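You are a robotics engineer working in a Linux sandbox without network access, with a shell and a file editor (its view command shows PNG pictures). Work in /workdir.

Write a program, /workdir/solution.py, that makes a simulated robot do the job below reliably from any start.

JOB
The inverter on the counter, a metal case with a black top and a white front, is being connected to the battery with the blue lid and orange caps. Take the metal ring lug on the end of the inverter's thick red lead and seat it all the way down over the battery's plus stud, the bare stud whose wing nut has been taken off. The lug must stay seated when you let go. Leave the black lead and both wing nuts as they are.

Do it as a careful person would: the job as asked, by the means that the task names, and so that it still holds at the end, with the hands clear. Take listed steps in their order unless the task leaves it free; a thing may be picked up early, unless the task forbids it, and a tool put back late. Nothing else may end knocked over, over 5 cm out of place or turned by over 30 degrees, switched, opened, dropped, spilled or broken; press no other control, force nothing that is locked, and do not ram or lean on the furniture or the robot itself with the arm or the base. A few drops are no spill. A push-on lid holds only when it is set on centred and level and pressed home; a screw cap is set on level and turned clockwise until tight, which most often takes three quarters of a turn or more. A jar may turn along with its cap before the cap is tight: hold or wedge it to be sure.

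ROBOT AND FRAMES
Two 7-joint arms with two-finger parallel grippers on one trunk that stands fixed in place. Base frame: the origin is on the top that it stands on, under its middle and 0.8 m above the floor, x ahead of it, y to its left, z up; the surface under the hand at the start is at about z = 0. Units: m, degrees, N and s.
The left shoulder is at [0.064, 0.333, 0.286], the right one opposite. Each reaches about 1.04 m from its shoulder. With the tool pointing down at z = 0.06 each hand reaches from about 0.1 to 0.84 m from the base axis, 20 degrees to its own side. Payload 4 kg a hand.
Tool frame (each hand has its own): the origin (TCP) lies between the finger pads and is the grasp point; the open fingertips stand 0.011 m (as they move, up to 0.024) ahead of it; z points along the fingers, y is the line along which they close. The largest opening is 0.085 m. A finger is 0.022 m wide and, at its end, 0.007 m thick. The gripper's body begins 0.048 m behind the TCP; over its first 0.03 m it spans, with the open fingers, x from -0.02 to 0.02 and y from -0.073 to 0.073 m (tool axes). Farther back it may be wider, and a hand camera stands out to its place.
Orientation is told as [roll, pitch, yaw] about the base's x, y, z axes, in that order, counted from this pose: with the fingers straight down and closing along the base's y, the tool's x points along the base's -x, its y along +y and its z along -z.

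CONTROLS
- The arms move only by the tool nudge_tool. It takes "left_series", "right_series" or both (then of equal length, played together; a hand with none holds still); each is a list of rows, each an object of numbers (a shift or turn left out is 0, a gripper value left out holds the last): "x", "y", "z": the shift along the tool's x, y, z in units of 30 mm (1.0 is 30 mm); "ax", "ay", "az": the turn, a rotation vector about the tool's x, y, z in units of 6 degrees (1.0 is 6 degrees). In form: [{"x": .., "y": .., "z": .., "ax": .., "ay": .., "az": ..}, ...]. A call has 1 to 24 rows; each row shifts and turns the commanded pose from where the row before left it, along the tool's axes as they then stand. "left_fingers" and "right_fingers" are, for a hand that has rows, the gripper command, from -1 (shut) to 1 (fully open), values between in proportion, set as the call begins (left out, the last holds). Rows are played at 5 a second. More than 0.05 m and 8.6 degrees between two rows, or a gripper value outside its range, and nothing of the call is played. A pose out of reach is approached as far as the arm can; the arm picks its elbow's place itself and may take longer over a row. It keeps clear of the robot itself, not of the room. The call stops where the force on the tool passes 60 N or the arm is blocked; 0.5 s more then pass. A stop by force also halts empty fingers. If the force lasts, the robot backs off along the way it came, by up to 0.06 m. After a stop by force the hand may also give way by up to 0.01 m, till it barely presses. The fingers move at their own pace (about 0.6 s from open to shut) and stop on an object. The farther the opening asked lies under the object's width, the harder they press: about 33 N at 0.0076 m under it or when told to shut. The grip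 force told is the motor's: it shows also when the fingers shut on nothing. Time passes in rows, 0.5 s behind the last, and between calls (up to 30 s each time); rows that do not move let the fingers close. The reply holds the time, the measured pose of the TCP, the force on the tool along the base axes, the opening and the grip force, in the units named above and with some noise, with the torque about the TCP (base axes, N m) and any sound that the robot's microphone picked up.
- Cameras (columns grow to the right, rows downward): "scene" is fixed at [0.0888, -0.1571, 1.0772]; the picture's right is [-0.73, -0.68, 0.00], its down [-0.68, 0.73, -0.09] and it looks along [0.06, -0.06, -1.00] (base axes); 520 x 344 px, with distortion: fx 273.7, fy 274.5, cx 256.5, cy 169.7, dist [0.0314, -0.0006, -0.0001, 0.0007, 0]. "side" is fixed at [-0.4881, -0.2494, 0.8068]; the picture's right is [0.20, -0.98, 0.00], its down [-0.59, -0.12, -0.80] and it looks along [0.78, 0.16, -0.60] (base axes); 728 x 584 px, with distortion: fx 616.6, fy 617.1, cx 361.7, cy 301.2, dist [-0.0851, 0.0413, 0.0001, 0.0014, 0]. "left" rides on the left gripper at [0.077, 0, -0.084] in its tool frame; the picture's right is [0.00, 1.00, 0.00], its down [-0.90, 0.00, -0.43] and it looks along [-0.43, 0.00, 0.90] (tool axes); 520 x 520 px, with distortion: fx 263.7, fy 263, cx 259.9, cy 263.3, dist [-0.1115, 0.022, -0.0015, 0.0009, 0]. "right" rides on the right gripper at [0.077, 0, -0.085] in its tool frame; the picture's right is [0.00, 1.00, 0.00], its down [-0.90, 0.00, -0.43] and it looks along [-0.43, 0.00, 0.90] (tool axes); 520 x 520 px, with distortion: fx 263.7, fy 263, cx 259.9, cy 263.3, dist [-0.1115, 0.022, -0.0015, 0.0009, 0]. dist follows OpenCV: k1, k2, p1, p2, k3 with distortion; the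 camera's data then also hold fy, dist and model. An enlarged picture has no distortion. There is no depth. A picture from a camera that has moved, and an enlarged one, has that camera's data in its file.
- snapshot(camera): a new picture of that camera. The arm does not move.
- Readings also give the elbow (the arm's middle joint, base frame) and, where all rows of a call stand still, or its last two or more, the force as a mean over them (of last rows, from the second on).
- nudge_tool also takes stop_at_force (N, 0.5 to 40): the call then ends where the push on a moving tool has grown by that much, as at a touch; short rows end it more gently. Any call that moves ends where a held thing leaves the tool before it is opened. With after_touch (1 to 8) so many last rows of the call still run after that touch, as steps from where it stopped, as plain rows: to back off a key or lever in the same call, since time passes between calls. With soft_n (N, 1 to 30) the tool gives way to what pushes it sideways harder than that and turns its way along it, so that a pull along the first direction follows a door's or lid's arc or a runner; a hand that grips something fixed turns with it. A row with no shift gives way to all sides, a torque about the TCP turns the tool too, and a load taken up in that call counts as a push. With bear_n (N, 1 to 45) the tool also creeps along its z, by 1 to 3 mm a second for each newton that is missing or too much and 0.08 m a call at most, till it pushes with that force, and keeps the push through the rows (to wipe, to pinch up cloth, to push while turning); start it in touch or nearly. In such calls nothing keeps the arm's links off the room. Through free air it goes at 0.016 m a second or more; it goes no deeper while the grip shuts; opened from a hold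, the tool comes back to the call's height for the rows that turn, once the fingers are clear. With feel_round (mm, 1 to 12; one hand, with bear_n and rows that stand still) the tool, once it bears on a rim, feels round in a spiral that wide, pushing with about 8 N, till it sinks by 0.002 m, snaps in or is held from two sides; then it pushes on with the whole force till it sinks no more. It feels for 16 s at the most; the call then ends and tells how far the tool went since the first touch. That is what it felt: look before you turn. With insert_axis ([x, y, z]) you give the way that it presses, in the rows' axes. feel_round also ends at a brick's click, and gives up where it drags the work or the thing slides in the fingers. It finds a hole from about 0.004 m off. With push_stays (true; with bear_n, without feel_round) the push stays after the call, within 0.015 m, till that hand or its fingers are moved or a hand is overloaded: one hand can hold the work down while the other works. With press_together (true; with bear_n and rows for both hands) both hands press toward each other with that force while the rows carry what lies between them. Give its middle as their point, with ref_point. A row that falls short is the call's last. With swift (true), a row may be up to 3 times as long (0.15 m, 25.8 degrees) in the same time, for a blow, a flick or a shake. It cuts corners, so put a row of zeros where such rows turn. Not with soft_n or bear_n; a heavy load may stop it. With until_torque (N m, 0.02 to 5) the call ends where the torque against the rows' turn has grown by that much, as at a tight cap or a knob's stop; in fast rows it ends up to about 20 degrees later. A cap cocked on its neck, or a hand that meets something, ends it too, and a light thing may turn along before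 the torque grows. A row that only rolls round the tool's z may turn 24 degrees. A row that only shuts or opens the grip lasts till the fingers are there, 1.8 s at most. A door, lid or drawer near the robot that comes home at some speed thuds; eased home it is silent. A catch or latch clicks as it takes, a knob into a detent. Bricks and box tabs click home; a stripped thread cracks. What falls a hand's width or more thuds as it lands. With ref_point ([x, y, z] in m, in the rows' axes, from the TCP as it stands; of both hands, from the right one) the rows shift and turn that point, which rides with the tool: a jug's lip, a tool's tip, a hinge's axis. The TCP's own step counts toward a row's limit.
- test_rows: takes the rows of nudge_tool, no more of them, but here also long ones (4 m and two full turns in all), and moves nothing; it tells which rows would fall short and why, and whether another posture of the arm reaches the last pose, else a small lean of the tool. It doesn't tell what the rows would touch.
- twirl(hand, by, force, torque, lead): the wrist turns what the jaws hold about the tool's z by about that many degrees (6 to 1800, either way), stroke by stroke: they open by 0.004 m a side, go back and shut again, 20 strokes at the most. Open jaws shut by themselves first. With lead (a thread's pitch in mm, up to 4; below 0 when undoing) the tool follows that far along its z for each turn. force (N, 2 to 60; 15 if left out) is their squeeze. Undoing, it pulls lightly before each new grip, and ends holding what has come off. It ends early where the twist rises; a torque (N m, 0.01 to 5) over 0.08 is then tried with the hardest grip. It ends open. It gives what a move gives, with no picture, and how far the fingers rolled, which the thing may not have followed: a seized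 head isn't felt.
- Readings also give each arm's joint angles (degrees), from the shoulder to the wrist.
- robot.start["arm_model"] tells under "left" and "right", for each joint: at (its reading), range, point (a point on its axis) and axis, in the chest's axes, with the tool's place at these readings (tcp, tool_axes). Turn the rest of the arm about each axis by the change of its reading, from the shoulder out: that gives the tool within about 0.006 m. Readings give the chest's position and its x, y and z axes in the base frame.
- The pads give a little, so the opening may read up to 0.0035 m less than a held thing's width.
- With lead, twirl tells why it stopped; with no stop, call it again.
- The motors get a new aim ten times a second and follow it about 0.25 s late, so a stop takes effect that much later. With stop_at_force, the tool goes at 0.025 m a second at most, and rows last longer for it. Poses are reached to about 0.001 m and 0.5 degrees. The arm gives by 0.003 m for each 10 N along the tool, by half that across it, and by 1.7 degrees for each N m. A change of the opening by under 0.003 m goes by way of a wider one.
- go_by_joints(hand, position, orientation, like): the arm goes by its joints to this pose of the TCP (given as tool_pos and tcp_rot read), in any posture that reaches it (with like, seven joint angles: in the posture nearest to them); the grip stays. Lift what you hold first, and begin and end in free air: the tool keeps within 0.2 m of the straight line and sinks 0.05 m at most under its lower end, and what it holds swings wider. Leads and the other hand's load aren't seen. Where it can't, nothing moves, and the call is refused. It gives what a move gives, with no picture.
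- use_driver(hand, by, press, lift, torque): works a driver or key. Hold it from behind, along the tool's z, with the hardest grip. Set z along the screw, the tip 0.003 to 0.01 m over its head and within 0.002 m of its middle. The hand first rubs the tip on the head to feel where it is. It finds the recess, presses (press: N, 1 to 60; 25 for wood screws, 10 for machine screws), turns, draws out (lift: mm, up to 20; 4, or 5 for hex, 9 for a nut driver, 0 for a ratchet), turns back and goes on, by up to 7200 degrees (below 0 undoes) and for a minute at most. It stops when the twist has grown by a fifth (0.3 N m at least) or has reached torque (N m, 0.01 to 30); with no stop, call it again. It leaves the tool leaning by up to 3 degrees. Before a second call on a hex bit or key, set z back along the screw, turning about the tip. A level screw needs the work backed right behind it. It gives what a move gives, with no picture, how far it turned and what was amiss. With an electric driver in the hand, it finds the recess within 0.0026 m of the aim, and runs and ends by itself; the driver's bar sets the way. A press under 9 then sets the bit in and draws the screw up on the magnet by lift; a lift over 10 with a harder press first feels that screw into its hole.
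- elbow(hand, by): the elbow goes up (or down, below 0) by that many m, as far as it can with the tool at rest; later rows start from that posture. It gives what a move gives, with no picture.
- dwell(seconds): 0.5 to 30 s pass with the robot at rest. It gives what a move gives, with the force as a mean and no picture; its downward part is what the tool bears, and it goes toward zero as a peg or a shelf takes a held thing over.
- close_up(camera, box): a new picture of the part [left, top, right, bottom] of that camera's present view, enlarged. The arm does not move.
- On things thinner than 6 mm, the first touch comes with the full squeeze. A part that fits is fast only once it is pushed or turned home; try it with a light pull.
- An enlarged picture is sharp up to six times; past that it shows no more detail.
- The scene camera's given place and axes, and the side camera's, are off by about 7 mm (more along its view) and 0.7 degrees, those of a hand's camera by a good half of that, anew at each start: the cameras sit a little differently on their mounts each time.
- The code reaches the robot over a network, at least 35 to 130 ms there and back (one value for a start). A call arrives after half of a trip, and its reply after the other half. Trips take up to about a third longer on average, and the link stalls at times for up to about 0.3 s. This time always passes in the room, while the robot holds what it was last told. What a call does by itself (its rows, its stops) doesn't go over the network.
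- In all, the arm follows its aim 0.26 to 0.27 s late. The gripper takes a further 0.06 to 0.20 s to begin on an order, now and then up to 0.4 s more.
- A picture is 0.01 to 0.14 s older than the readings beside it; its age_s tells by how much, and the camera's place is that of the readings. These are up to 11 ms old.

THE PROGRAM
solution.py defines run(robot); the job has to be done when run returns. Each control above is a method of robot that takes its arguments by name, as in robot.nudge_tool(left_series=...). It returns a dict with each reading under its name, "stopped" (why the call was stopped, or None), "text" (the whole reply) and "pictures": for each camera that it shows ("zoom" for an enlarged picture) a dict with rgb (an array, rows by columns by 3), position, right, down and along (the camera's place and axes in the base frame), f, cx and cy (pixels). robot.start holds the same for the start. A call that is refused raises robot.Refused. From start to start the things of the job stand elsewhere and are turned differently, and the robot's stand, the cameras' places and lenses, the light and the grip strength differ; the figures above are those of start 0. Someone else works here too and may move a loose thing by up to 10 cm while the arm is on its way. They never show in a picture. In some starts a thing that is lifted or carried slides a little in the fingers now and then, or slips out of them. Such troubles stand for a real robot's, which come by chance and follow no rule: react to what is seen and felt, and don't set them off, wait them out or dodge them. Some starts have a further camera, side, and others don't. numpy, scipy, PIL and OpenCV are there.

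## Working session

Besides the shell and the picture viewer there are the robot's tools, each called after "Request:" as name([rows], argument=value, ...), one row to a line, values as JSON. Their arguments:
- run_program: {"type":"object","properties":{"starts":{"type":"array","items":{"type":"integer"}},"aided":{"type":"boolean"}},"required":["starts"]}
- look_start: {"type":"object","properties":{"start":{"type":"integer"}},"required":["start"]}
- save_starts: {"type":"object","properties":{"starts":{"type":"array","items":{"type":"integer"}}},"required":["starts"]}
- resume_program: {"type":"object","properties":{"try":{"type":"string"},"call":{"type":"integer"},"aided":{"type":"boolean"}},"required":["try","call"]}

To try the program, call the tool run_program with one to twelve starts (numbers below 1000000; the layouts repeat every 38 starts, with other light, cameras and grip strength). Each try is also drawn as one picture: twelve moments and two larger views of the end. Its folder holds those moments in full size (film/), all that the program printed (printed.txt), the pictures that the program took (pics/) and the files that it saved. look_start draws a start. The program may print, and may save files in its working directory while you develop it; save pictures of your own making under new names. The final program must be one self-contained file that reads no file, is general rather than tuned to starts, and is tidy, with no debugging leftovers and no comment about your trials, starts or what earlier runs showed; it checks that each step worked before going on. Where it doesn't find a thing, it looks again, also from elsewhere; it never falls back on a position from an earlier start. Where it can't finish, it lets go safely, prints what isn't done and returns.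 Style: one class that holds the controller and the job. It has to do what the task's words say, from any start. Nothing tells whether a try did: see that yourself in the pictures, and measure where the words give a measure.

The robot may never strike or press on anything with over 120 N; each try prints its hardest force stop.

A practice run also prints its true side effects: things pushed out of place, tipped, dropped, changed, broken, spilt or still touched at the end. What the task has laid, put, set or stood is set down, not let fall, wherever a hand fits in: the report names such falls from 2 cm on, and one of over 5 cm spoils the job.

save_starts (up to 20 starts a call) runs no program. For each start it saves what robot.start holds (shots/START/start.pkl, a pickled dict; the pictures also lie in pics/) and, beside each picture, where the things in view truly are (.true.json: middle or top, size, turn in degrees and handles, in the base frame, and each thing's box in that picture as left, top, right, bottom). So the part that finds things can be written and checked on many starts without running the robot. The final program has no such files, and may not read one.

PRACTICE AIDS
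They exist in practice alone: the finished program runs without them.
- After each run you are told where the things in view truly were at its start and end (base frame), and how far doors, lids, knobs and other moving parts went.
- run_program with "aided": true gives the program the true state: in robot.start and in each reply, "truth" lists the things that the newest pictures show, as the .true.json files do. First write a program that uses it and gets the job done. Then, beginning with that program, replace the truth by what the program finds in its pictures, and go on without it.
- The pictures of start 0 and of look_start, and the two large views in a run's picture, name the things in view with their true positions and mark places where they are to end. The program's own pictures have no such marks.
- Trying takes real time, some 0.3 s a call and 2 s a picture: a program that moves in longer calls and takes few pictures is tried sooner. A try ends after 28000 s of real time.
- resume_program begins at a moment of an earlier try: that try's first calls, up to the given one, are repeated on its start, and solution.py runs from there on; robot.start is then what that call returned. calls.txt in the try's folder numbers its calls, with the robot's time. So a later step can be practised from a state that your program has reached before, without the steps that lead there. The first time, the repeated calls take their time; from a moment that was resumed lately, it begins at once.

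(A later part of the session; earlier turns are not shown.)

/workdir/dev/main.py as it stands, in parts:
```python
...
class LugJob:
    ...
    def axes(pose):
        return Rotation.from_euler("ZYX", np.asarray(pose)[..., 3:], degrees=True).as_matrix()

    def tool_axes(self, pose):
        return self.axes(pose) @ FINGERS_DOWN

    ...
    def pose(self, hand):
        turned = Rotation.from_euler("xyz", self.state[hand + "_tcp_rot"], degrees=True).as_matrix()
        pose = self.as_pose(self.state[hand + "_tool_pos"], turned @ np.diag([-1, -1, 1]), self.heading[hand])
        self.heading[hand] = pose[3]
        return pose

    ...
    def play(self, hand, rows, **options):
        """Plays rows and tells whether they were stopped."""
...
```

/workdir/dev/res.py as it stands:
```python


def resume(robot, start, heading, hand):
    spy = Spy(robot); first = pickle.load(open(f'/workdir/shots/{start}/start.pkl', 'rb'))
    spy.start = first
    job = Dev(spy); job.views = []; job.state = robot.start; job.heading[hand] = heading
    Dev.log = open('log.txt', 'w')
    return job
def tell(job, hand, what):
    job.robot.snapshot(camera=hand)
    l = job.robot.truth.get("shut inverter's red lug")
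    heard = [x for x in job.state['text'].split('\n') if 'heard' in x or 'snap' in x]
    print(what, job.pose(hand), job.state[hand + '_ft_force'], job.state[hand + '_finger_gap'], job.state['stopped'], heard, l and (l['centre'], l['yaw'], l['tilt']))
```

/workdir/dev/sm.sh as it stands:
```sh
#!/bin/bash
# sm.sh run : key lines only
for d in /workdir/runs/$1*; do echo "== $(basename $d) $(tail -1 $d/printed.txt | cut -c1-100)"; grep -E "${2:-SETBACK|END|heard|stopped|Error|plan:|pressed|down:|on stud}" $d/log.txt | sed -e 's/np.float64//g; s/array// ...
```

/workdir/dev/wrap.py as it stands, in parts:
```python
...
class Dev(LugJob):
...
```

```bash
cd /workdir && python3 dev/an.py 037; sh dev/sm.sh 037_start0 "heard|on stud" 110 | head -40; sh dev/sm.sh 018_start6 "heard|END|plan:" 140; cat > dev/exp5.py <<'EOF'

def run(robot):
    hand=HAND; job=resume(robot,START,HEAD,hand)
    p0=job.pose(hand); ring=np.array(RING); A0=job.axes([0,0,0,HEAD,0,0])
    def show(tag):
        r=job.state
        F=np.array(r.get(hand+'_mean force') or r[hand+'_ft_force']); T=r[hand+'_ft_torque']+np.cross(job.pose(hand)[:3]-ring,F)
        d=job.pose(hand)-p0; d[:3]=d[:3]@A0*1000
        print(tag,'S' if job.snapped else '_',d.round(1),(F@A0).round(1),(T@A0).round(2),flush=True)
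    def about(shift,rv,n=1,**o):
        p=job.pose(hand); A=job.tool_axes(p)
        s=A.T@A0@np.array(shift)/0.03/n; r=A.T@A0@np.array(rv)/6/n
        job.play(hand,[dict(zip(('x','y','z','ax','ay','az'),[*s.tolist(),*r.tolist()]))]*n+[{}]*3,ref_point=(A.T@(ring-p[:3])).tolist(),**o)
    def test():
        for f,n in ((5,8),(2,8),(1,6)):
            job.play(hand,[{}]*n,bear_n=f)
        for f in (1,2,4):
            if not job.snapped: break
            job.play(hand,[{}]*6,bear_n=f,insert_axis=[0,0,-1])
        show('   => test'); return job.snapped
    def press(f=11):
        about([0,0,min(0,p0[2]-0.005-job.pose(hand)[2])],[0,0,0],4)
        job.play(hand,[{}]*15,bear_n=f); show('press')
    for name,shift,rv in TREAT:
        press()
        about(shift,rv,4,bear_n=11); show(name)
        if test(): break
        about(-np.array(shift),-np.array(rv),4)
    Dev.log.close()
EOF
(cat dev/main.py dev/wrap.py dev/res.py dev/exp5.py; echo "HAND='right';START=30;HEAD=186;RING=[0.27,-0.192,0.2195];Z=[0,0,0];TREAT=[('yaw+',Z,[0,0,6]),('yaw-',Z,[0,0,-6]),('x+',[0.002,0,0],Z),('x-',[-0.002,0,0],Z),('y+',[0,0.002,0],Z),('y-',[0,-0.002,0],Z),('r+',Z,[3,0,0]),('r-',Z,[-3,0,0]),('p+',Z,[0,3,0]),('p-',Z,[0,-3,0])]") > solution.py
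```

```text
037_start0 l0.84/e1 l0.84/e2 PLAN r c1.7 N sk30 p0 r0 t96 l0.85/e2 L0/-4 g0.0103/32.5 h0.47/e2.7/t21 h0.72/e0.3/t6 d-11 snap pop snap pop o0.54 snap P3.4 pop thud o0.26 P0.0 o0.26 146:SETBACK the ring came off the stud l0.84/e3 l0.68/e3 PLAN l c2.5 F sk15 p0 r0 t109 l0.86/e2 L0/-5 g0.0104/33.4 h0.74/e0.7/t2 h0.72/e1.0/t1 d-11 snap pop o0.46 snap P3.2 pop thud o0.22 P0.4 o0.22 280:SETBACK the ring came off the stud l0.84/e0 l0.84/e1 PLAN r c4.6 N sk15 p0 r0 t105 l0.82/e1 L0/-2 g0.0108/32.5 317:SETBACK the right hand was stopped: stopped in row 18 (right hand): the force 
037_start2 l0.87/e3 l0.75/e1 PLAN l c0.8 N sk-15 p10 r0 t-43 l0.77/e2 L0/-2 g0.0103/23.7 h0.69/e0.7/t2 h0.68/e0.3/t0 d-12 snap pop o0.47 snap P3.2 o0.58
037_start5 l0.83/e8 l0.83/e2 PLAN r c0.8 N sk-15 p0 r0 t152 l0.76/e2 L0/-4 g0.0103/38.8 h0.83/e0.2/t1 h0.86/e0.5/t1 d-10 snap pop o0.52 snap P3.1 o0.58
== 037_start0 Not done: the red lug is not seated on the plus stud, as the right hand was stopped: stopped in row 
[95] heard: snap
[97] heard: pop
[98] heard: snap
[99] heard: pop
[109 222.1] on stud: [0.2521 -0.1643 0.2225 149.4923 12.955 8.8033] | 0.54 err [-0.7 -1. -1.2] -2.5 tilt 25
[119] heard: snap
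[121] heard: pop
[122] heard: thud
[128 257.5] on stud: [0.2521 -0.1655 0.2188 -96.1501 0.5229 5.7028] | 0.26 err [98.9 -92.1 215.1] -168.2 tilt 
[146 293.4] on stud: [0.2526 -0.1652 0.2191 -97.6039 0.6473 -1.328 ] | 0.26 err [100.1 -91.8 215.6] -169.6 til
[228] heard: snap
[234] heard: pop
[243 501.9] on stud: [0.2527 -0.1636 0.2229 151.2753 14.2948 15.6529] | 0.46 err [0.2 0.6 -0.5] 1.3 tilt 26
[253] heard: snap
[255] heard: pop
[257] heard: thud
[262 540.5] on stud: [0.2529 -0.1644 0.2312 -157.5078 4.0985 1.6542] | 0.22 err [109.8 -84.4 226.7] 125.5 tilt
[280 576.7] on stud: [0.2527 -0.1647 0.2311 -157.0471 4.2433 3.0835] | 0.22 err [109.5 -84.4 226.6] 126.0 tilt
== 018_start6 Done: the red lug is seated on the plus stud.
[35 61.1] plan: left cost 0.5 gap 0.021 grasp [0.4874 -0.1453 0.0306 -165.2802 0. 0. ] flip False skew 15 turn 64
[75] heard: snap
[97 191.4] END: snapped True ([0.595, -0.012, 0.221], -98.0, 0)
```

Request:
resume_program(try="023_start30", call=79, aided=true)

```text
start 30: the program ran to its end; ended at 328 s after 75 calls; force stops 0; side effects: bench lug pos is still touched; picture: runs/038_start30/film.png
truly, at the start (base frame, m): shut inverter's red lug middle [0.123, -0.049, 0.007], turned 89.0 degrees; blue test battery middle [0.32, -0.29, 0.117], turned -90.0 degrees; orange vent cap of cell 3 middle [0.362, -0.385, 0.212], turned -90.0 degrees; orange vent cap of cell 6 middle [0.278, -0.385, 0.212], turned -90.0 degrees; orange vent cap of cell 2 middle [0.362, -0.33, 0.212], turned -90.0 degrees; orange vent cap of cell 5 middle [0.278, -0.33, 0.212], turned -90.0 degrees; black wing nut middle [0.37, -0.192, 0.229], turned -90.0 degrees; orange vent cap of cell 1 middle [0.362, -0.275, 0.212], turned -90.0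 degrees; orange vent cap of cell 4 middle [0.278, -0.275, 0.212], turned -90.0 degrees; shut inverter's cover screw middle [0.439, 0.05, 0.146], turned -90.0 degrees; lid middle [0.68, -0.15, 0.209], turned -90.0 degrees; nut middle [0.619, -0.563, 0.336], turned -100.0 degrees; third left small parts cabinet drawer middle [0.663, -0.555, 0.422], slid to 0.0 (shut 0.0, open 0.125); shut inverter fuse cap middle [0.479, 0.08, 0.083], turned -90.0 degrees; nut middle [0.655, -0.547, 0.336], turned -85.0 degrees; second left small parts cabinet drawer middle [0.663, -0.555, 0.495], slid to 0.0 (shut 0.0, open 0.125)
truly, at the end (base frame, m): shut inverter's red lug middle [0.288, -0.19, 0.223], turned -174.0 degrees; blue test battery middle [0.32, -0.29, 0.117], turned -90.0 degrees; black wing nut middle [0.37, -0.192, 0.229], turned -90.0 degrees; orange vent cap of cell 4 middle [0.278, -0.275, 0.212], turned -90.0 degrees; orange vent cap of cell 1 middle [0.362, -0.275, 0.212], turned -90.0 degrees; orange vent cap of cell 5 middle [0.278, -0.33, 0.212], turned -90.0 degrees; orange vent cap of cell 2 middle [0.362, -0.33, 0.212], turned -90.0 degrees; orange vent cap of cell 6 middle [0.278, -0.385, 0.212], turned -90.0 degrees; orange vent cap of cell 3 middle [0.362, -0.385, 0.212], turned -90.0 degrees; shut inverter's red lead middle [0.404, -0.014, 0.078]; shut inverter's black lug middle [0.21, -0.087, 0.005], turned 176.0 degrees; shut inverter's cover screw middle [0.21, 0.05, 0.146], turned -90.0 degrees; shut inverter's cover screw middle [0.439, 0.05, 0.146], turned -90.0 degrees; red wing nut middle [0.15, -0.3, 0.01], turned 180.0 degrees; measuring jug middle [0.51, -0.33, 0.073], turned -90.0 degrees; shut inverter's cover screw middle [0.439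, 0.31, 0.146], turned -90.0 degrees
truly, parts that move: third left small parts cabinet drawer slides from 0 (shut) to 125 (open) mm: 0 at the start, 0 to 0 on the way, 0 at the end; second left small parts cabinet drawer slides from 0 (shut) to 125 (open) mm: 0 at the start, 0 to 0 on the way, 0 at the end
press S [-0.8 -0.1 -7.  -0.1 -0.1  0. ] [-0.1  2.9 10.2] [ 0.05  0.03 -0.04]
yaw+ S [-0.7 -0.3 -7.   3.8  0.3  0.2] [-1.2  9.6 10.1] [-0.06  0.23 -1.3 ]
   => test _ [-0.2 -3.4 -6.1  5.9  0.3  0. ] [-1.   0.7  1.1] [-0.01  0.01 -0.05]
press S [-1.2 -0.2 -7.1  0.1  0.2  0.1] [-0.3  2.9 10.3] [ 0.    0.08 -0.02]
yaw- S [-1.   0.  -7.2 -4.   0.4 -0.2] [-1.9 -2.6 10.3] [0.12 0.25 1.04]
   => test _ [-0.3  3.1 -4.8 -6.1  0.3 -0.1] [-0.5  0.2  0.2] [ 0.01  0.02 -0.06]
press S [-1.   0.1 -8.4  0.  -0.3  0.1] [-0.7  2.8  9.6] [ 0.01  0.02 -0.12]
x+ S [-1.   0.1 -8.4  0.  -0.1  0.1] [-5.4  3.6 10.6] [-0.02 -0.13 -0.14]
   => test _ [ 0.4 -0.2 -8.3  0.1  0.3  0.2] [-3.9  1.9  1.2] [ 0.06  0.02 -0.03]
press S [-1.2 -0.1 -8.7  0.1  0.  -0.1] [-0.3  2.8 10.4] [ 0.13  0.26 -0.13]
x- S [-1.2  0.  -8.8  0.1 -0.3 -0.1] [ 3.8  2.  10.4] [ 0.13  0.48 -0.09]
   => test _ [-1.8 -0.1 -7.3  0.1 -0.1 -0.2] [2.5 0.6 2.1] [ 0.08 -0.05  0.02]
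press S [-1.   0.  -8.5 -0.  -0.1 -0.1] [0.4 2.4 9.9] [ 0.05  0.06 -0.06]
y+ S [-0.9 -0.  -8.5 -0.   0.  -0.2] [ 1.3 -0.7 10.7] [ 0.08  0.11 -0.03]
   => test _ [-0.2  1.  -8.5  0.   0.2 -0.2] [-0.1 -0.7  0.3] [ 0.06  0.   -0.05]
press S [-0.7 -0.1 -8.7  0.   0.1 -0.1] [ 0.6  2.6 10.4] [ 0.05  0.05 -0.08]
y- S [-0.7 -0.2 -8.8  0.   0.1  0.2] [ 0.7  7.7 11.2] [ 0.01  0.16 -0.29]
   => test _ [-0.5 -1.2 -7.1  0.1  0.2  0. ] [-1.1  4.5 -0.2] [ 0.02 -0.02 -0.11]
press S [-0.6 -0.2 -8.8  0.1 -0.1  0. ] [ 1.1  3.2 10.2] [ 0.08  0.35 -0.1 ]
r+ S [-0.7 -0.6 -8.8  0.   0.1  2.3] [ 0.8  5.1 11.3] [-0.37  0.3  -0.13]
   => test _ [-0.5 -1.4 -5.6 -0.2  0.   2.8] [-0.2  1.6 -0. ] [ 0.    0.03 -0.1 ]
press S [-1.1  0.1 -9.2 -0.2  0.   0.1] [ 0.6  4.1 10.1] [ 0.02  0.49 -0.22]
r- S [-0.9  0.7 -9.1 -0.1  0.2 -2.3] [ 0.3  3.1 10.6] [ 0.39  0.21 -0.13]
   => test _ [-0.   0.5 -5.8  0.   0.2 -3.1] [-0.2  1.   0. ] [ 0.03  0.02 -0.08]
press S [-0.8 -0.  -9.  -0.1 -0.1  0.1] [ 1.   4.2 10. ] [ 0.01  0.24 -0.16]
p+ S [-0.3  0.1 -9.5 -0.1  2.1  0. ] [ 0.1  4.7 11.2] [ 0.06 -0.09 -0.14]
   => test _ [ 0.3 -0.4 -6.1 -0.2  3.  -0.1] [-0.5  0.9  0.1] [-0.02 -0.04 -0.02]
press S [ -0.8   0.1 -10.3  -0.1   0.5  -0.1] [0.2 2.7 9.5] [ 0.04  0.29 -0.11]
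p- S [ -1.7  -0.  -10.7  -0.2  -2.    0. ] [ 1.7  3.1 11.2] [ 0.04  0.77 -0.08]
   => test _ [-1.3 -0.2 -9.7 -0.2 -2.8 -0.2] [-0.8  1.   1.7] [ 0.02  0.03 -0.07]
```

```bash
cd /workdir && ls && ls dev && cat dev/mk.sh && sed -n 1,330p dev/main.py
```

```text
dev
pics
runs
shots
solution.py
start0
an.py
base.py
exp1.py
exp2.py
exp3.py
exp4.py
exp5.py
exp6.py
exp7.py
exp8.py
hand.py
lg.sh
lugs.png
m2.py
m_left_0.png
m_left_1.png
m_left_2.png
m_left_3.png
m_right_0.png
m_right_1.png
m_right_2.png
m_right_3.png
m_scene_0.png
m_scene_1.png
m_scene_2.png
m_scene_3.png
m_side_0.png
m_side_1.png
m_side_2.png
m_side_3.png
main.py
main_v1.py
mk.sh
mont.py
o.png
off.py
pv.py
res.py
sm.sh
sum.py
t1.py
t2.py
tab.py
vis.py
wrap.py
#!/bin/sh
cd /workdir && cat dev/main.py dev/wrap.py > solution.py && python3 -c "import ast;ast.parse(open('solution.py').read())"
"""Seats the ring lug of the inverter's red lead on the battery's plus stud.

A pose is [x, y, z, heading, pitch, roll] in metres and degrees. A hand's heading is the way its
camera stands out and a lug's is the way its ring points; a lug's place is the middle of the ring's
upper face. The battery and the inverter each have a place and a heading only.
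"""
import itertools
import re
from types import SimpleNamespace

import cv2
import numpy as np
from scipy.optimize import differential_evolution, least_squares
from scipy.spatial.transform import Rotation

# The robot.
SHOULDER = {"left": np.array([0.06, 0.33, 0.286]), "right": np.array([0.06, -0.33, 0.286])}
OTHER = {"left": "right", "right": "left"}
FINGERS_DOWN = np.diag([1.0, -1.0, -1.0])
FINGERTIP = 0.0235
WRIST = 0.31
HAND_BALLS = np.array(  # x, y, z and radius in the tool frame
    [(x * a, y * b, z, r) for a in (-1, 1) for b in (-1, 1) for x, y, z, r in (
        (0.007, 0.015, 0.019, 0.005), (0.005, 0.020, -0.005, 0.008), (0.009, 0.035, -0.030, 0.011),
        (0.009, 0.045, -0.050, 0.012), (0.009, 0.054, -0.070, 0.012), (0.009, 0.035, -0.090, 0.022))]
    + [(0.085, 0, -0.098, 0.019), (0.060, 0, -0.110, 0.018), (-0.038, 0, -0.102, 0.025)]
    + [(0.058, y, -0.153, 0.021) for y in (-0.03, 0, 0.03)]
    + [(0, 0, -z, 0.04 if z < 0.2 else 0.048) for z in np.arange(0.11, 0.34, 0.03)])

# The things of the job, each in its own frame.
LID_TOP, CAP_TOP, POST_TOP, STUD_TOP, INVERTER_TOP = 0.203, 0.223, 0.2165, 0.234, 0.149
CAPS = [(u, v) for u in (-0.015, 0.04, 0.095) for v in (-0.042, 0.042)]
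PLUS, MINUS, CORNER = (-0.098, -0.05), (-0.098, 0.05), (-0.13, -0.07)
TIP_RADIUS = 0.0035
LEAD_EXIT = (0.165, -0.12, 0.04)
LEAD_LENGTH = 0.435
RING_RADIUS, HOLE_RADIUS, RING_THICKNESS = 0.0095, 0.00475, 0.003
SLEEVE = np.array([-0.0325, 0, 0.0022])
SLEEVE_RADIUS = 0.0052

# Heights of the TCP, and how far the battery may be eased towards the inverter.
TRAVEL, SURVEY = 0.31, 0.42
MAX_SHIFT, MAX_TURN = 0.045, 27


class Setback(Exception):
    """A step did not work; the job is taken up again from what is then seen."""


class LugJob:
    def __init__(self, robot):
        self.robot = robot
        self.state = robot.start
        self.heading, self.mount, self.mount_error = {}, {}, {}
        for hand in SHOULDER:
            place = np.array(self.state[hand + "_tool_pos"])
            twist = self.state[hand + "_joint angles"][6] * self.state["arm_model"][hand]["axis"][6][2]
            self.heading[hand] = self.azimuth(hand, place) + twist
            axes, camera = self.tool_axes(self.pose(hand)), self.state["pictures"][hand]
            self.mount[hand] = axes.T @ (camera["position"] - place), axes.T @ self.camera_axes(camera)
        self.battery = self.battery_home = self.inverter = self.stud = self.hand = None
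        self.trail = []
        self.threaded = self.snapped = False

    # ---------------------------------------------------------------- geometry

    @staticmethod
    def wrap(angle):
        return (angle + 180) % 360 - 180

    @staticmethod
    def ramp(value, zero, one):
        return np.clip((value - zero) / (one - zero), 0, 1)

    @staticmethod
    def direction(angle):
        return np.array([np.cos(np.radians(angle)), np.sin(np.radians(angle)), 0])

    @staticmethod
    def bearing(vector):
        return np.degrees(np.arctan2(vector[..., 1], vector[..., 0]))

    @staticmethod
    def axes(pose):
        return Rotation.from_euler("ZYX", np.asarray(pose)[..., 3:], degrees=True).as_matrix()

    def tool_axes(self, pose):
        return self.axes(pose) @ FINGERS_DOWN

    def as_pose(self, place, axes, near):
        """The pose with these axes, its heading taken within half a turn of `near`."""
        heading, pitch, roll = Rotation.from_matrix(axes).as_euler("ZYX", degrees=True)
        return np.array([*place, near + self.wrap(heading - near), pitch, roll])

    def point_on(self, thing, u, v, z=0.0):
        return np.array([thing[0], thing[1], z]) + u * self.direction(thing[2]) + v * self.direction(thing[2] + 90)

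    def azimuth(self, hand, place):
        return self.bearing(place[..., :3] - SHOULDER[hand])

    def wrist(self, pose):
        return pose[..., :3] + WRIST * self.axes(pose)[..., 2]

    def upright(self, hand, place, z, twist):
        """Fingers down over a place, the wrist turned by `twist` from the middle of its range."""
        return np.array([place[0], place[1], z, self.azimuth(hand, place) + twist, 0, 0])

    # ---------------------------------------------------------------- moving

    def call(self, control, **arguments):
        """Uses a control, and listens for the ring snapping home or popping off."""
        reply = getattr(self.robot, control)(**arguments)
        for sound in re.findall(r"\b(snap|pop)\b", reply["text"]):
            self.snapped = sound == "snap"
        return reply

    def pose(self, hand):
        turned = Rotation.from_euler("xyz", self.state[hand + "_tcp_rot"], degrees=True).as_matrix()
        pose = self.as_pose(self.state[hand + "_tool_pos"], turned @ np.diag([-1, -1, 1]), self.heading[hand])
        self.heading[hand] = pose[3]
        return pose

    def rows(self, start, goal, step):
        change = abs(goal - start)
        count = int(max(np.linalg.norm(change[:3]) / step, change[3:].sum() / 7.5)) + 1
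        poses = np.linspace(start, goal, count + 1)
        back = self.tool_axes(poses).transpose(0, 2, 1)
        shifts = np.einsum("nij,nj->ni", back[:-1], np.diff(poses[:, :3], axis=0)) / 0.03
        turns = Rotation.from_matrix(back[:-1] @ self.tool_axes(poses[1:])).as_rotvec(degrees=True) / 6
        return [dict(zip(("x", "y", "z", "ax", "ay", "az"), row)) for row in np.hstack([shifts, turns]).tolist()]

    def play(self, hand, rows, **options):
        """Plays rows and tells whether they were stopped."""
        for first in range(0, len(rows), 22):
            self.state = self.call("nudge_tool", **{hand + "_series": rows[first:first + 22]}, **options)
            self.pose(hand)
            if self.state["stopped"]:
                return True
        return False

    def move(self, hand, goal, step=0.035, within=0.003, **options):
        """A straight move through free air, repeated from the measured pose till it is there."""
        for _ in range(6):
            if self.play(hand, self.rows(self.pose(hand), goal, step) + [{}], **options):
                raise Setback(f"the {hand} hand was stopped: {self.state['stopped']}")
            error = self.pose(hand) - goal
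            if np.linalg.norm(error[:3]) < within and abs(error[3:]).max() < 1.5:
                return
        if np.linalg.norm(error[:3]) > 0.01 or abs(error[3:]).max() > 5:
            raise Setback(f"the {hand} hand does not reach its pose")

    def shifted(self, hand, shift):
        return self.pose(hand) + np.r_[shift, 0, 0, 0]

    def feel(self, hand, goal, force, step=0.002):
        """Goes slowly towards the goal and tells whether it met something."""
        return self.play(hand, self.rows(self.pose(hand), goal, step), stop_at_force=force)

    def sink(self, hand, goal, force, step=0.002):
        """Sinks to the goal in short steps that each steer back over it; tells whether it met something."""
        free = self.state[hand + "_ft_force"][2]
        for _ in range(int((self.pose(hand)[2] - goal[2]) / step) + 3):
            height = self.pose(hand)[2]
            if height < goal[2] + 0.0007:
                break
            if self.feel(hand, np.r_[goal[:2], max(goal[2], height - step), goal[3:]], force, 0.001) \
                    or self.state[hand + "_ft_force"][2] > free + force + 2:
                return True
        return False

    def grip(self, hand, gap):
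        self.play(hand, [{}] * 4, **{hand + "_fingers": gap / 0.0425 - 1})

    def holding(self, hand):
        return 0.006 < self.state[hand + "_finger_gap"] < 0.015 and self.state[hand + "_finger_force"] > 5

    def travel(self, hand, goal):
        """Up out of the work, across and down."""
        start = self.pose(hand)
        if start[2] < TRAVEL - 0.03:
            self.move(hand, self.shifted(hand, [0, 0, TRAVEL - 0.02 - start[2]]))
        if goal[2] < TRAVEL - 0.03:
            self.move(hand, np.r_[goal[:2], TRAVEL - 0.02, goal[3:]])
        self.move(hand, goal)

    def make_room(self, hand, places):
        """Parks the other hand in front of its shoulder, swung aside as far as these places need."""
        idle = OTHER[hand]
        side = np.sign(SHOULDER[idle][1])

        def room(spot):
            return min(np.linalg.norm(spot[:2] - place[:2]) for place in places)

        if room(self.pose(idle)) < 0.3 or abs(self.pose(idle)[1] - SHOULDER[idle][1]) > 0.33 or self.pose(idle)[2] < 0.4 \
                or self.pose(idle)[1] * side < 0.3:
            spots = [SHOULDER[idle] + 0.3 * self.direction(side * angle) for angle in range(0, 106, 15)]
            spot = max(spots, key=lambda spot: min(room(spot), 0.3))
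            self.travel(idle, self.upright(idle, spot, SURVEY + 0.02, 0))

    def hover(self, place, z, hand=None):
        """Brings a hand, the best placed one unless told, upright over a place."""
        hand = hand or min(SHOULDER, key=lambda h: abs(np.linalg.norm((place - SHOULDER[h])[:2]) - 0.3))
        self.make_room(hand, [place])
        offset = (place - SHOULDER[hand]) * [1, 1, 0]
        reach = np.linalg.norm(offset)
        spot = SHOULDER[hand] + offset / reach * np.clip(reach, 0.17, np.sqrt(0.715 ** 2 - (z + 0.024) ** 2))
        twist = 0 if reach > 0.25 else 90 * np.sign(self.pose(hand)[3] - self.azimuth(hand, self.pose(hand)))
        self.travel(hand, self.upright(hand, spot, z, twist))
        return hand

    # ---------------------------------------------------------------- pictures

    @staticmethod
    def camera_axes(picture):
        return np.array([picture["right"], picture["down"], picture["along"]], float).T

    def view(self, picture, hand=None):
        """A picture with its camera, corrected for what is known of the mount's error."""
        error = self.mount_error.get(hand, np.zeros(6))
        axes = self.camera_axes(picture)
        u, _, vt = np.linalg.svd(axes)
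        return SimpleNamespace(
            rgb=np.float32(picture["rgb"]), on_hand=hand is not None, place=picture["position"] + axes @ error[:3],
            axes=u @ vt @ Rotation.from_rotvec(error[3:], degrees=True).as_matrix(),
            focal=np.array([picture["f"], picture.get("fy", picture["f"])]),
            centre=np.array([picture["cx"], picture["cy"]]), dist=picture.get("dist", np.zeros(5)))

    @staticmethod
    def project(view, points):
        local = (points - view.place) @ view.axes
        x, y = np.moveaxis(np.clip(local[..., :2] / np.maximum(local[..., 2:], 1e-6), -1.6, 1.6), -1, 0)
        k1, k2, p1, p2, k3 = view.dist
        r2 = x * x + y * y
        radial = 1 + r2 * (k1 + r2 * (k2 + r2 * k3))
        bent = [x * radial + 2 * p1 * x * y + p2 * (r2 + 2 * x * x), y * radial + p1 * (r2 + 2 * y * y) + 2 * p2 * x * y]
        return np.stack(bent, -1) * view.focal + view.centre

    def sample(self, view, image, points):
        """What an image of this view holds at a two-dimensional array of points."""
        return cv2.remap(image, np.float32(self.project(view, points)), None, cv2.INTER_LINEAR,
                         borderMode=cv2.BORDER_REPLICATE)

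    def in_sight(self, view, points):
        pixels, local = self.project(view, points), (points - view.place) @ view.axes
        inside = ((pixels >= 0) & (pixels <= np.array(view.rgb.shape[1::-1]) - 1)).all(-1)
        return inside & (local[..., 1] < 0.14 * local[..., 2]) if view.on_hand else inside

    def look(self, hand, target=None, radius=None):
        """A picture from a hand: the whole view, or enlarged to this radius round a target."""
        if target is None:
            return self.view(self.call("snapshot", camera=hand)["pictures"][hand], hand)
        pose, (offset, turn) = self.pose(hand), self.mount[hand]
        camera = self.view(self.robot.start["pictures"][hand])
        camera.place, camera.axes = pose[:3] + self.tool_axes(pose) @ offset, self.tool_axes(pose) @ turn
        size = np.array(camera.rgb.shape[1::-1])
        half = np.clip(camera.focal[0] * radius / ((target - camera.place) @ camera.axes[:, 2]), 40, size.min() / 2)
        middle = np.clip(self.project(camera, target), half, size - half)
        box = np.r_[middle - half, middle + half].astype(int).tolist()
        return self.view(self.call("close_up", camera=hand, box=box)["pictures"]["zoom"], hand)

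    @staticmethod
    def grid(half, cell):
        return np.meshgrid(*(np.arange(-round(h / cell), round(h / cell) + 1) * cell for h in np.broadcast_to(half, 2)))

    def colours(self, rgb, level):
        r, g, b = np.moveaxis(rgb + 4, -1, 0)
        red, warm, hue = (r - g) / (r + g), (r - b) / (r + b), (g - b) / np.maximum(r - b, 1)
        neutral, bright = self.ramp(abs(red), 0.14, 0.06) * self.ramp(abs(warm), 0.25, 0.15), (r + g + b) / 3 / level
        return dict(blue=self.ramp(-warm, 0.06, 0.18) * self.ramp(b / g, 1.08, 1.2),
                    orange=self.ramp(warm, 0.14, 0.28) * self.ramp(hue, 0.18, 0.3) * self.ramp(hue, 0.8, 0.65),
                    brass=self.ramp(warm, 0.15, 0.3) * self.ramp(hue, 0.4, 0.55),
                    dark=neutral * self.ramp(bright, 1.6, 1.2), white=neutral * self.ramp(bright, 1.4, 1.9))

    def match(self, views, pattern, size, centre, half, cell, headings):
        """The best place and heading, and its score, of a pattern of colours in a level plane."""
        x, y = self.grid(np.add(half, size), cell)
        plane = np.stack([x, y, 0 * x], -1) + centre
        seen = [self.in_sight(view, plane) for view in views]
        colours = [self.colours(self.sample(view, view.rgb, plane), np.median(view.rgb.mean(2))) for view in views]
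        maps = {name: np.float32(sum(c[name] * s for c, s in zip(colours, seen)) / np.maximum(sum(seen), 1))
                for name in colours[0]}
        x, y = self.grid(size, cell)
        found = []
        for heading in headings:
            cos, sin, _ = self.direction(heading)
            scores = sum(cv2.matchTemplate(maps[name], np.float32(weights), cv2.TM_CCORR)
                         for name, weights in pattern(cos * x + sin * y, cos * y - sin * x).items())
            _, score, _, (column, row) = cv2.minMaxLoc(scores)
            found.append((np.r_[plane[row + len(x) // 2, column + len(x) // 2, :2], heading], score))
        return max(found, key=lambda f: f[1])

    @staticmethod
    def battery_pattern(u, v):
        caps = np.min([np.hypot(u - a, v - b) for a, b in CAPS], 0) < 0.0165
        lid = (abs(u) < 0.13) & (abs(v) < 0.085) & ~caps
        rim = (abs(u) < 0.15) & (abs(v) < 0.105) & ~lid & ~caps
        caps, lid, rim = (part / part.sum() for part in (caps, lid, rim))
        return dict(blue=0.5 * lid - 0.25 * rim, orange=0.5 * (caps - lid))

    @staticmethod
    def inverter_pattern(u, v):
        case = (abs(u) < 0.136) & (abs(v) < 0.157)
        rim = (abs(u) < 0.166) & (abs(v) < 0.187) & ~case
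        top, front, rim = (part / part.sum() for part in (case & (u > -0.107), case & (u <= -0.107), rim))
        return dict(dark=0.7 * (top - rim) - 0.2 * front, white=0.3 * (front - top) - 0.2 * rim)

    @staticmethod
    def fit(score, start, spread, rounds=70):
        """The pose within `spread` of `start` that scores best, and its score."""
        bounds = np.stack([np.subtract(start, spread), np.add(start, spread)], 1)
        best = differential_evolution(lambda poses: -score(poses.T), bounds, x0=start, popsize=25, maxiter=rounds,
                                      tol=0, seed=0, polish=False, vectorized=True, updating="deferred")
        return best.x, -best.fun

    def placed(self, poses, points):
        return poses[:, None, :3] + np.einsum("nij,pj->npi", self.axes(poses), points)

    def lug_likeness(self, view, poses):
        """How well each pose shows a red sleeve that ends in a bare neck and ring, from 0 to 1."""
        if not hasattr(view, "features"):
            r, g, _ = np.moveaxis(view.rgb + 6, -1, 0)
            view.features = np.float32(np.dstack([(r - g) / np.median(r), (r - g) / (r + g), np.log(g)]))
        along, turn = np.linspace(-0.044, -0.021, 6), np.radians(np.linspace(-135, 135, 10))
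        circle = np.stack([np.cos(turn), np.sin(turn), 0 * turn], 1)
        parts = [[(u, v, SLEEVE[2]) for u in along for v in (-0.003, 0.003)],
                 [(u, 0.0085, SLEEVE[2]) for u in along], [(u, -0.0085, SLEEVE[2]) for u in along],
                 [(u, v, 0) for u in (-0.008, -0.0115, -0.015) for v in (-0.0025, 0.0025)],
                 0.0071 * circle, 0.0025 * circle[::2], 0.0125 * circle]
        values = self.sample(view, view.features, self.placed(poses, np.vstack(parts)))
        sleeve, left, right, neck, ring, hole, outside = (
```

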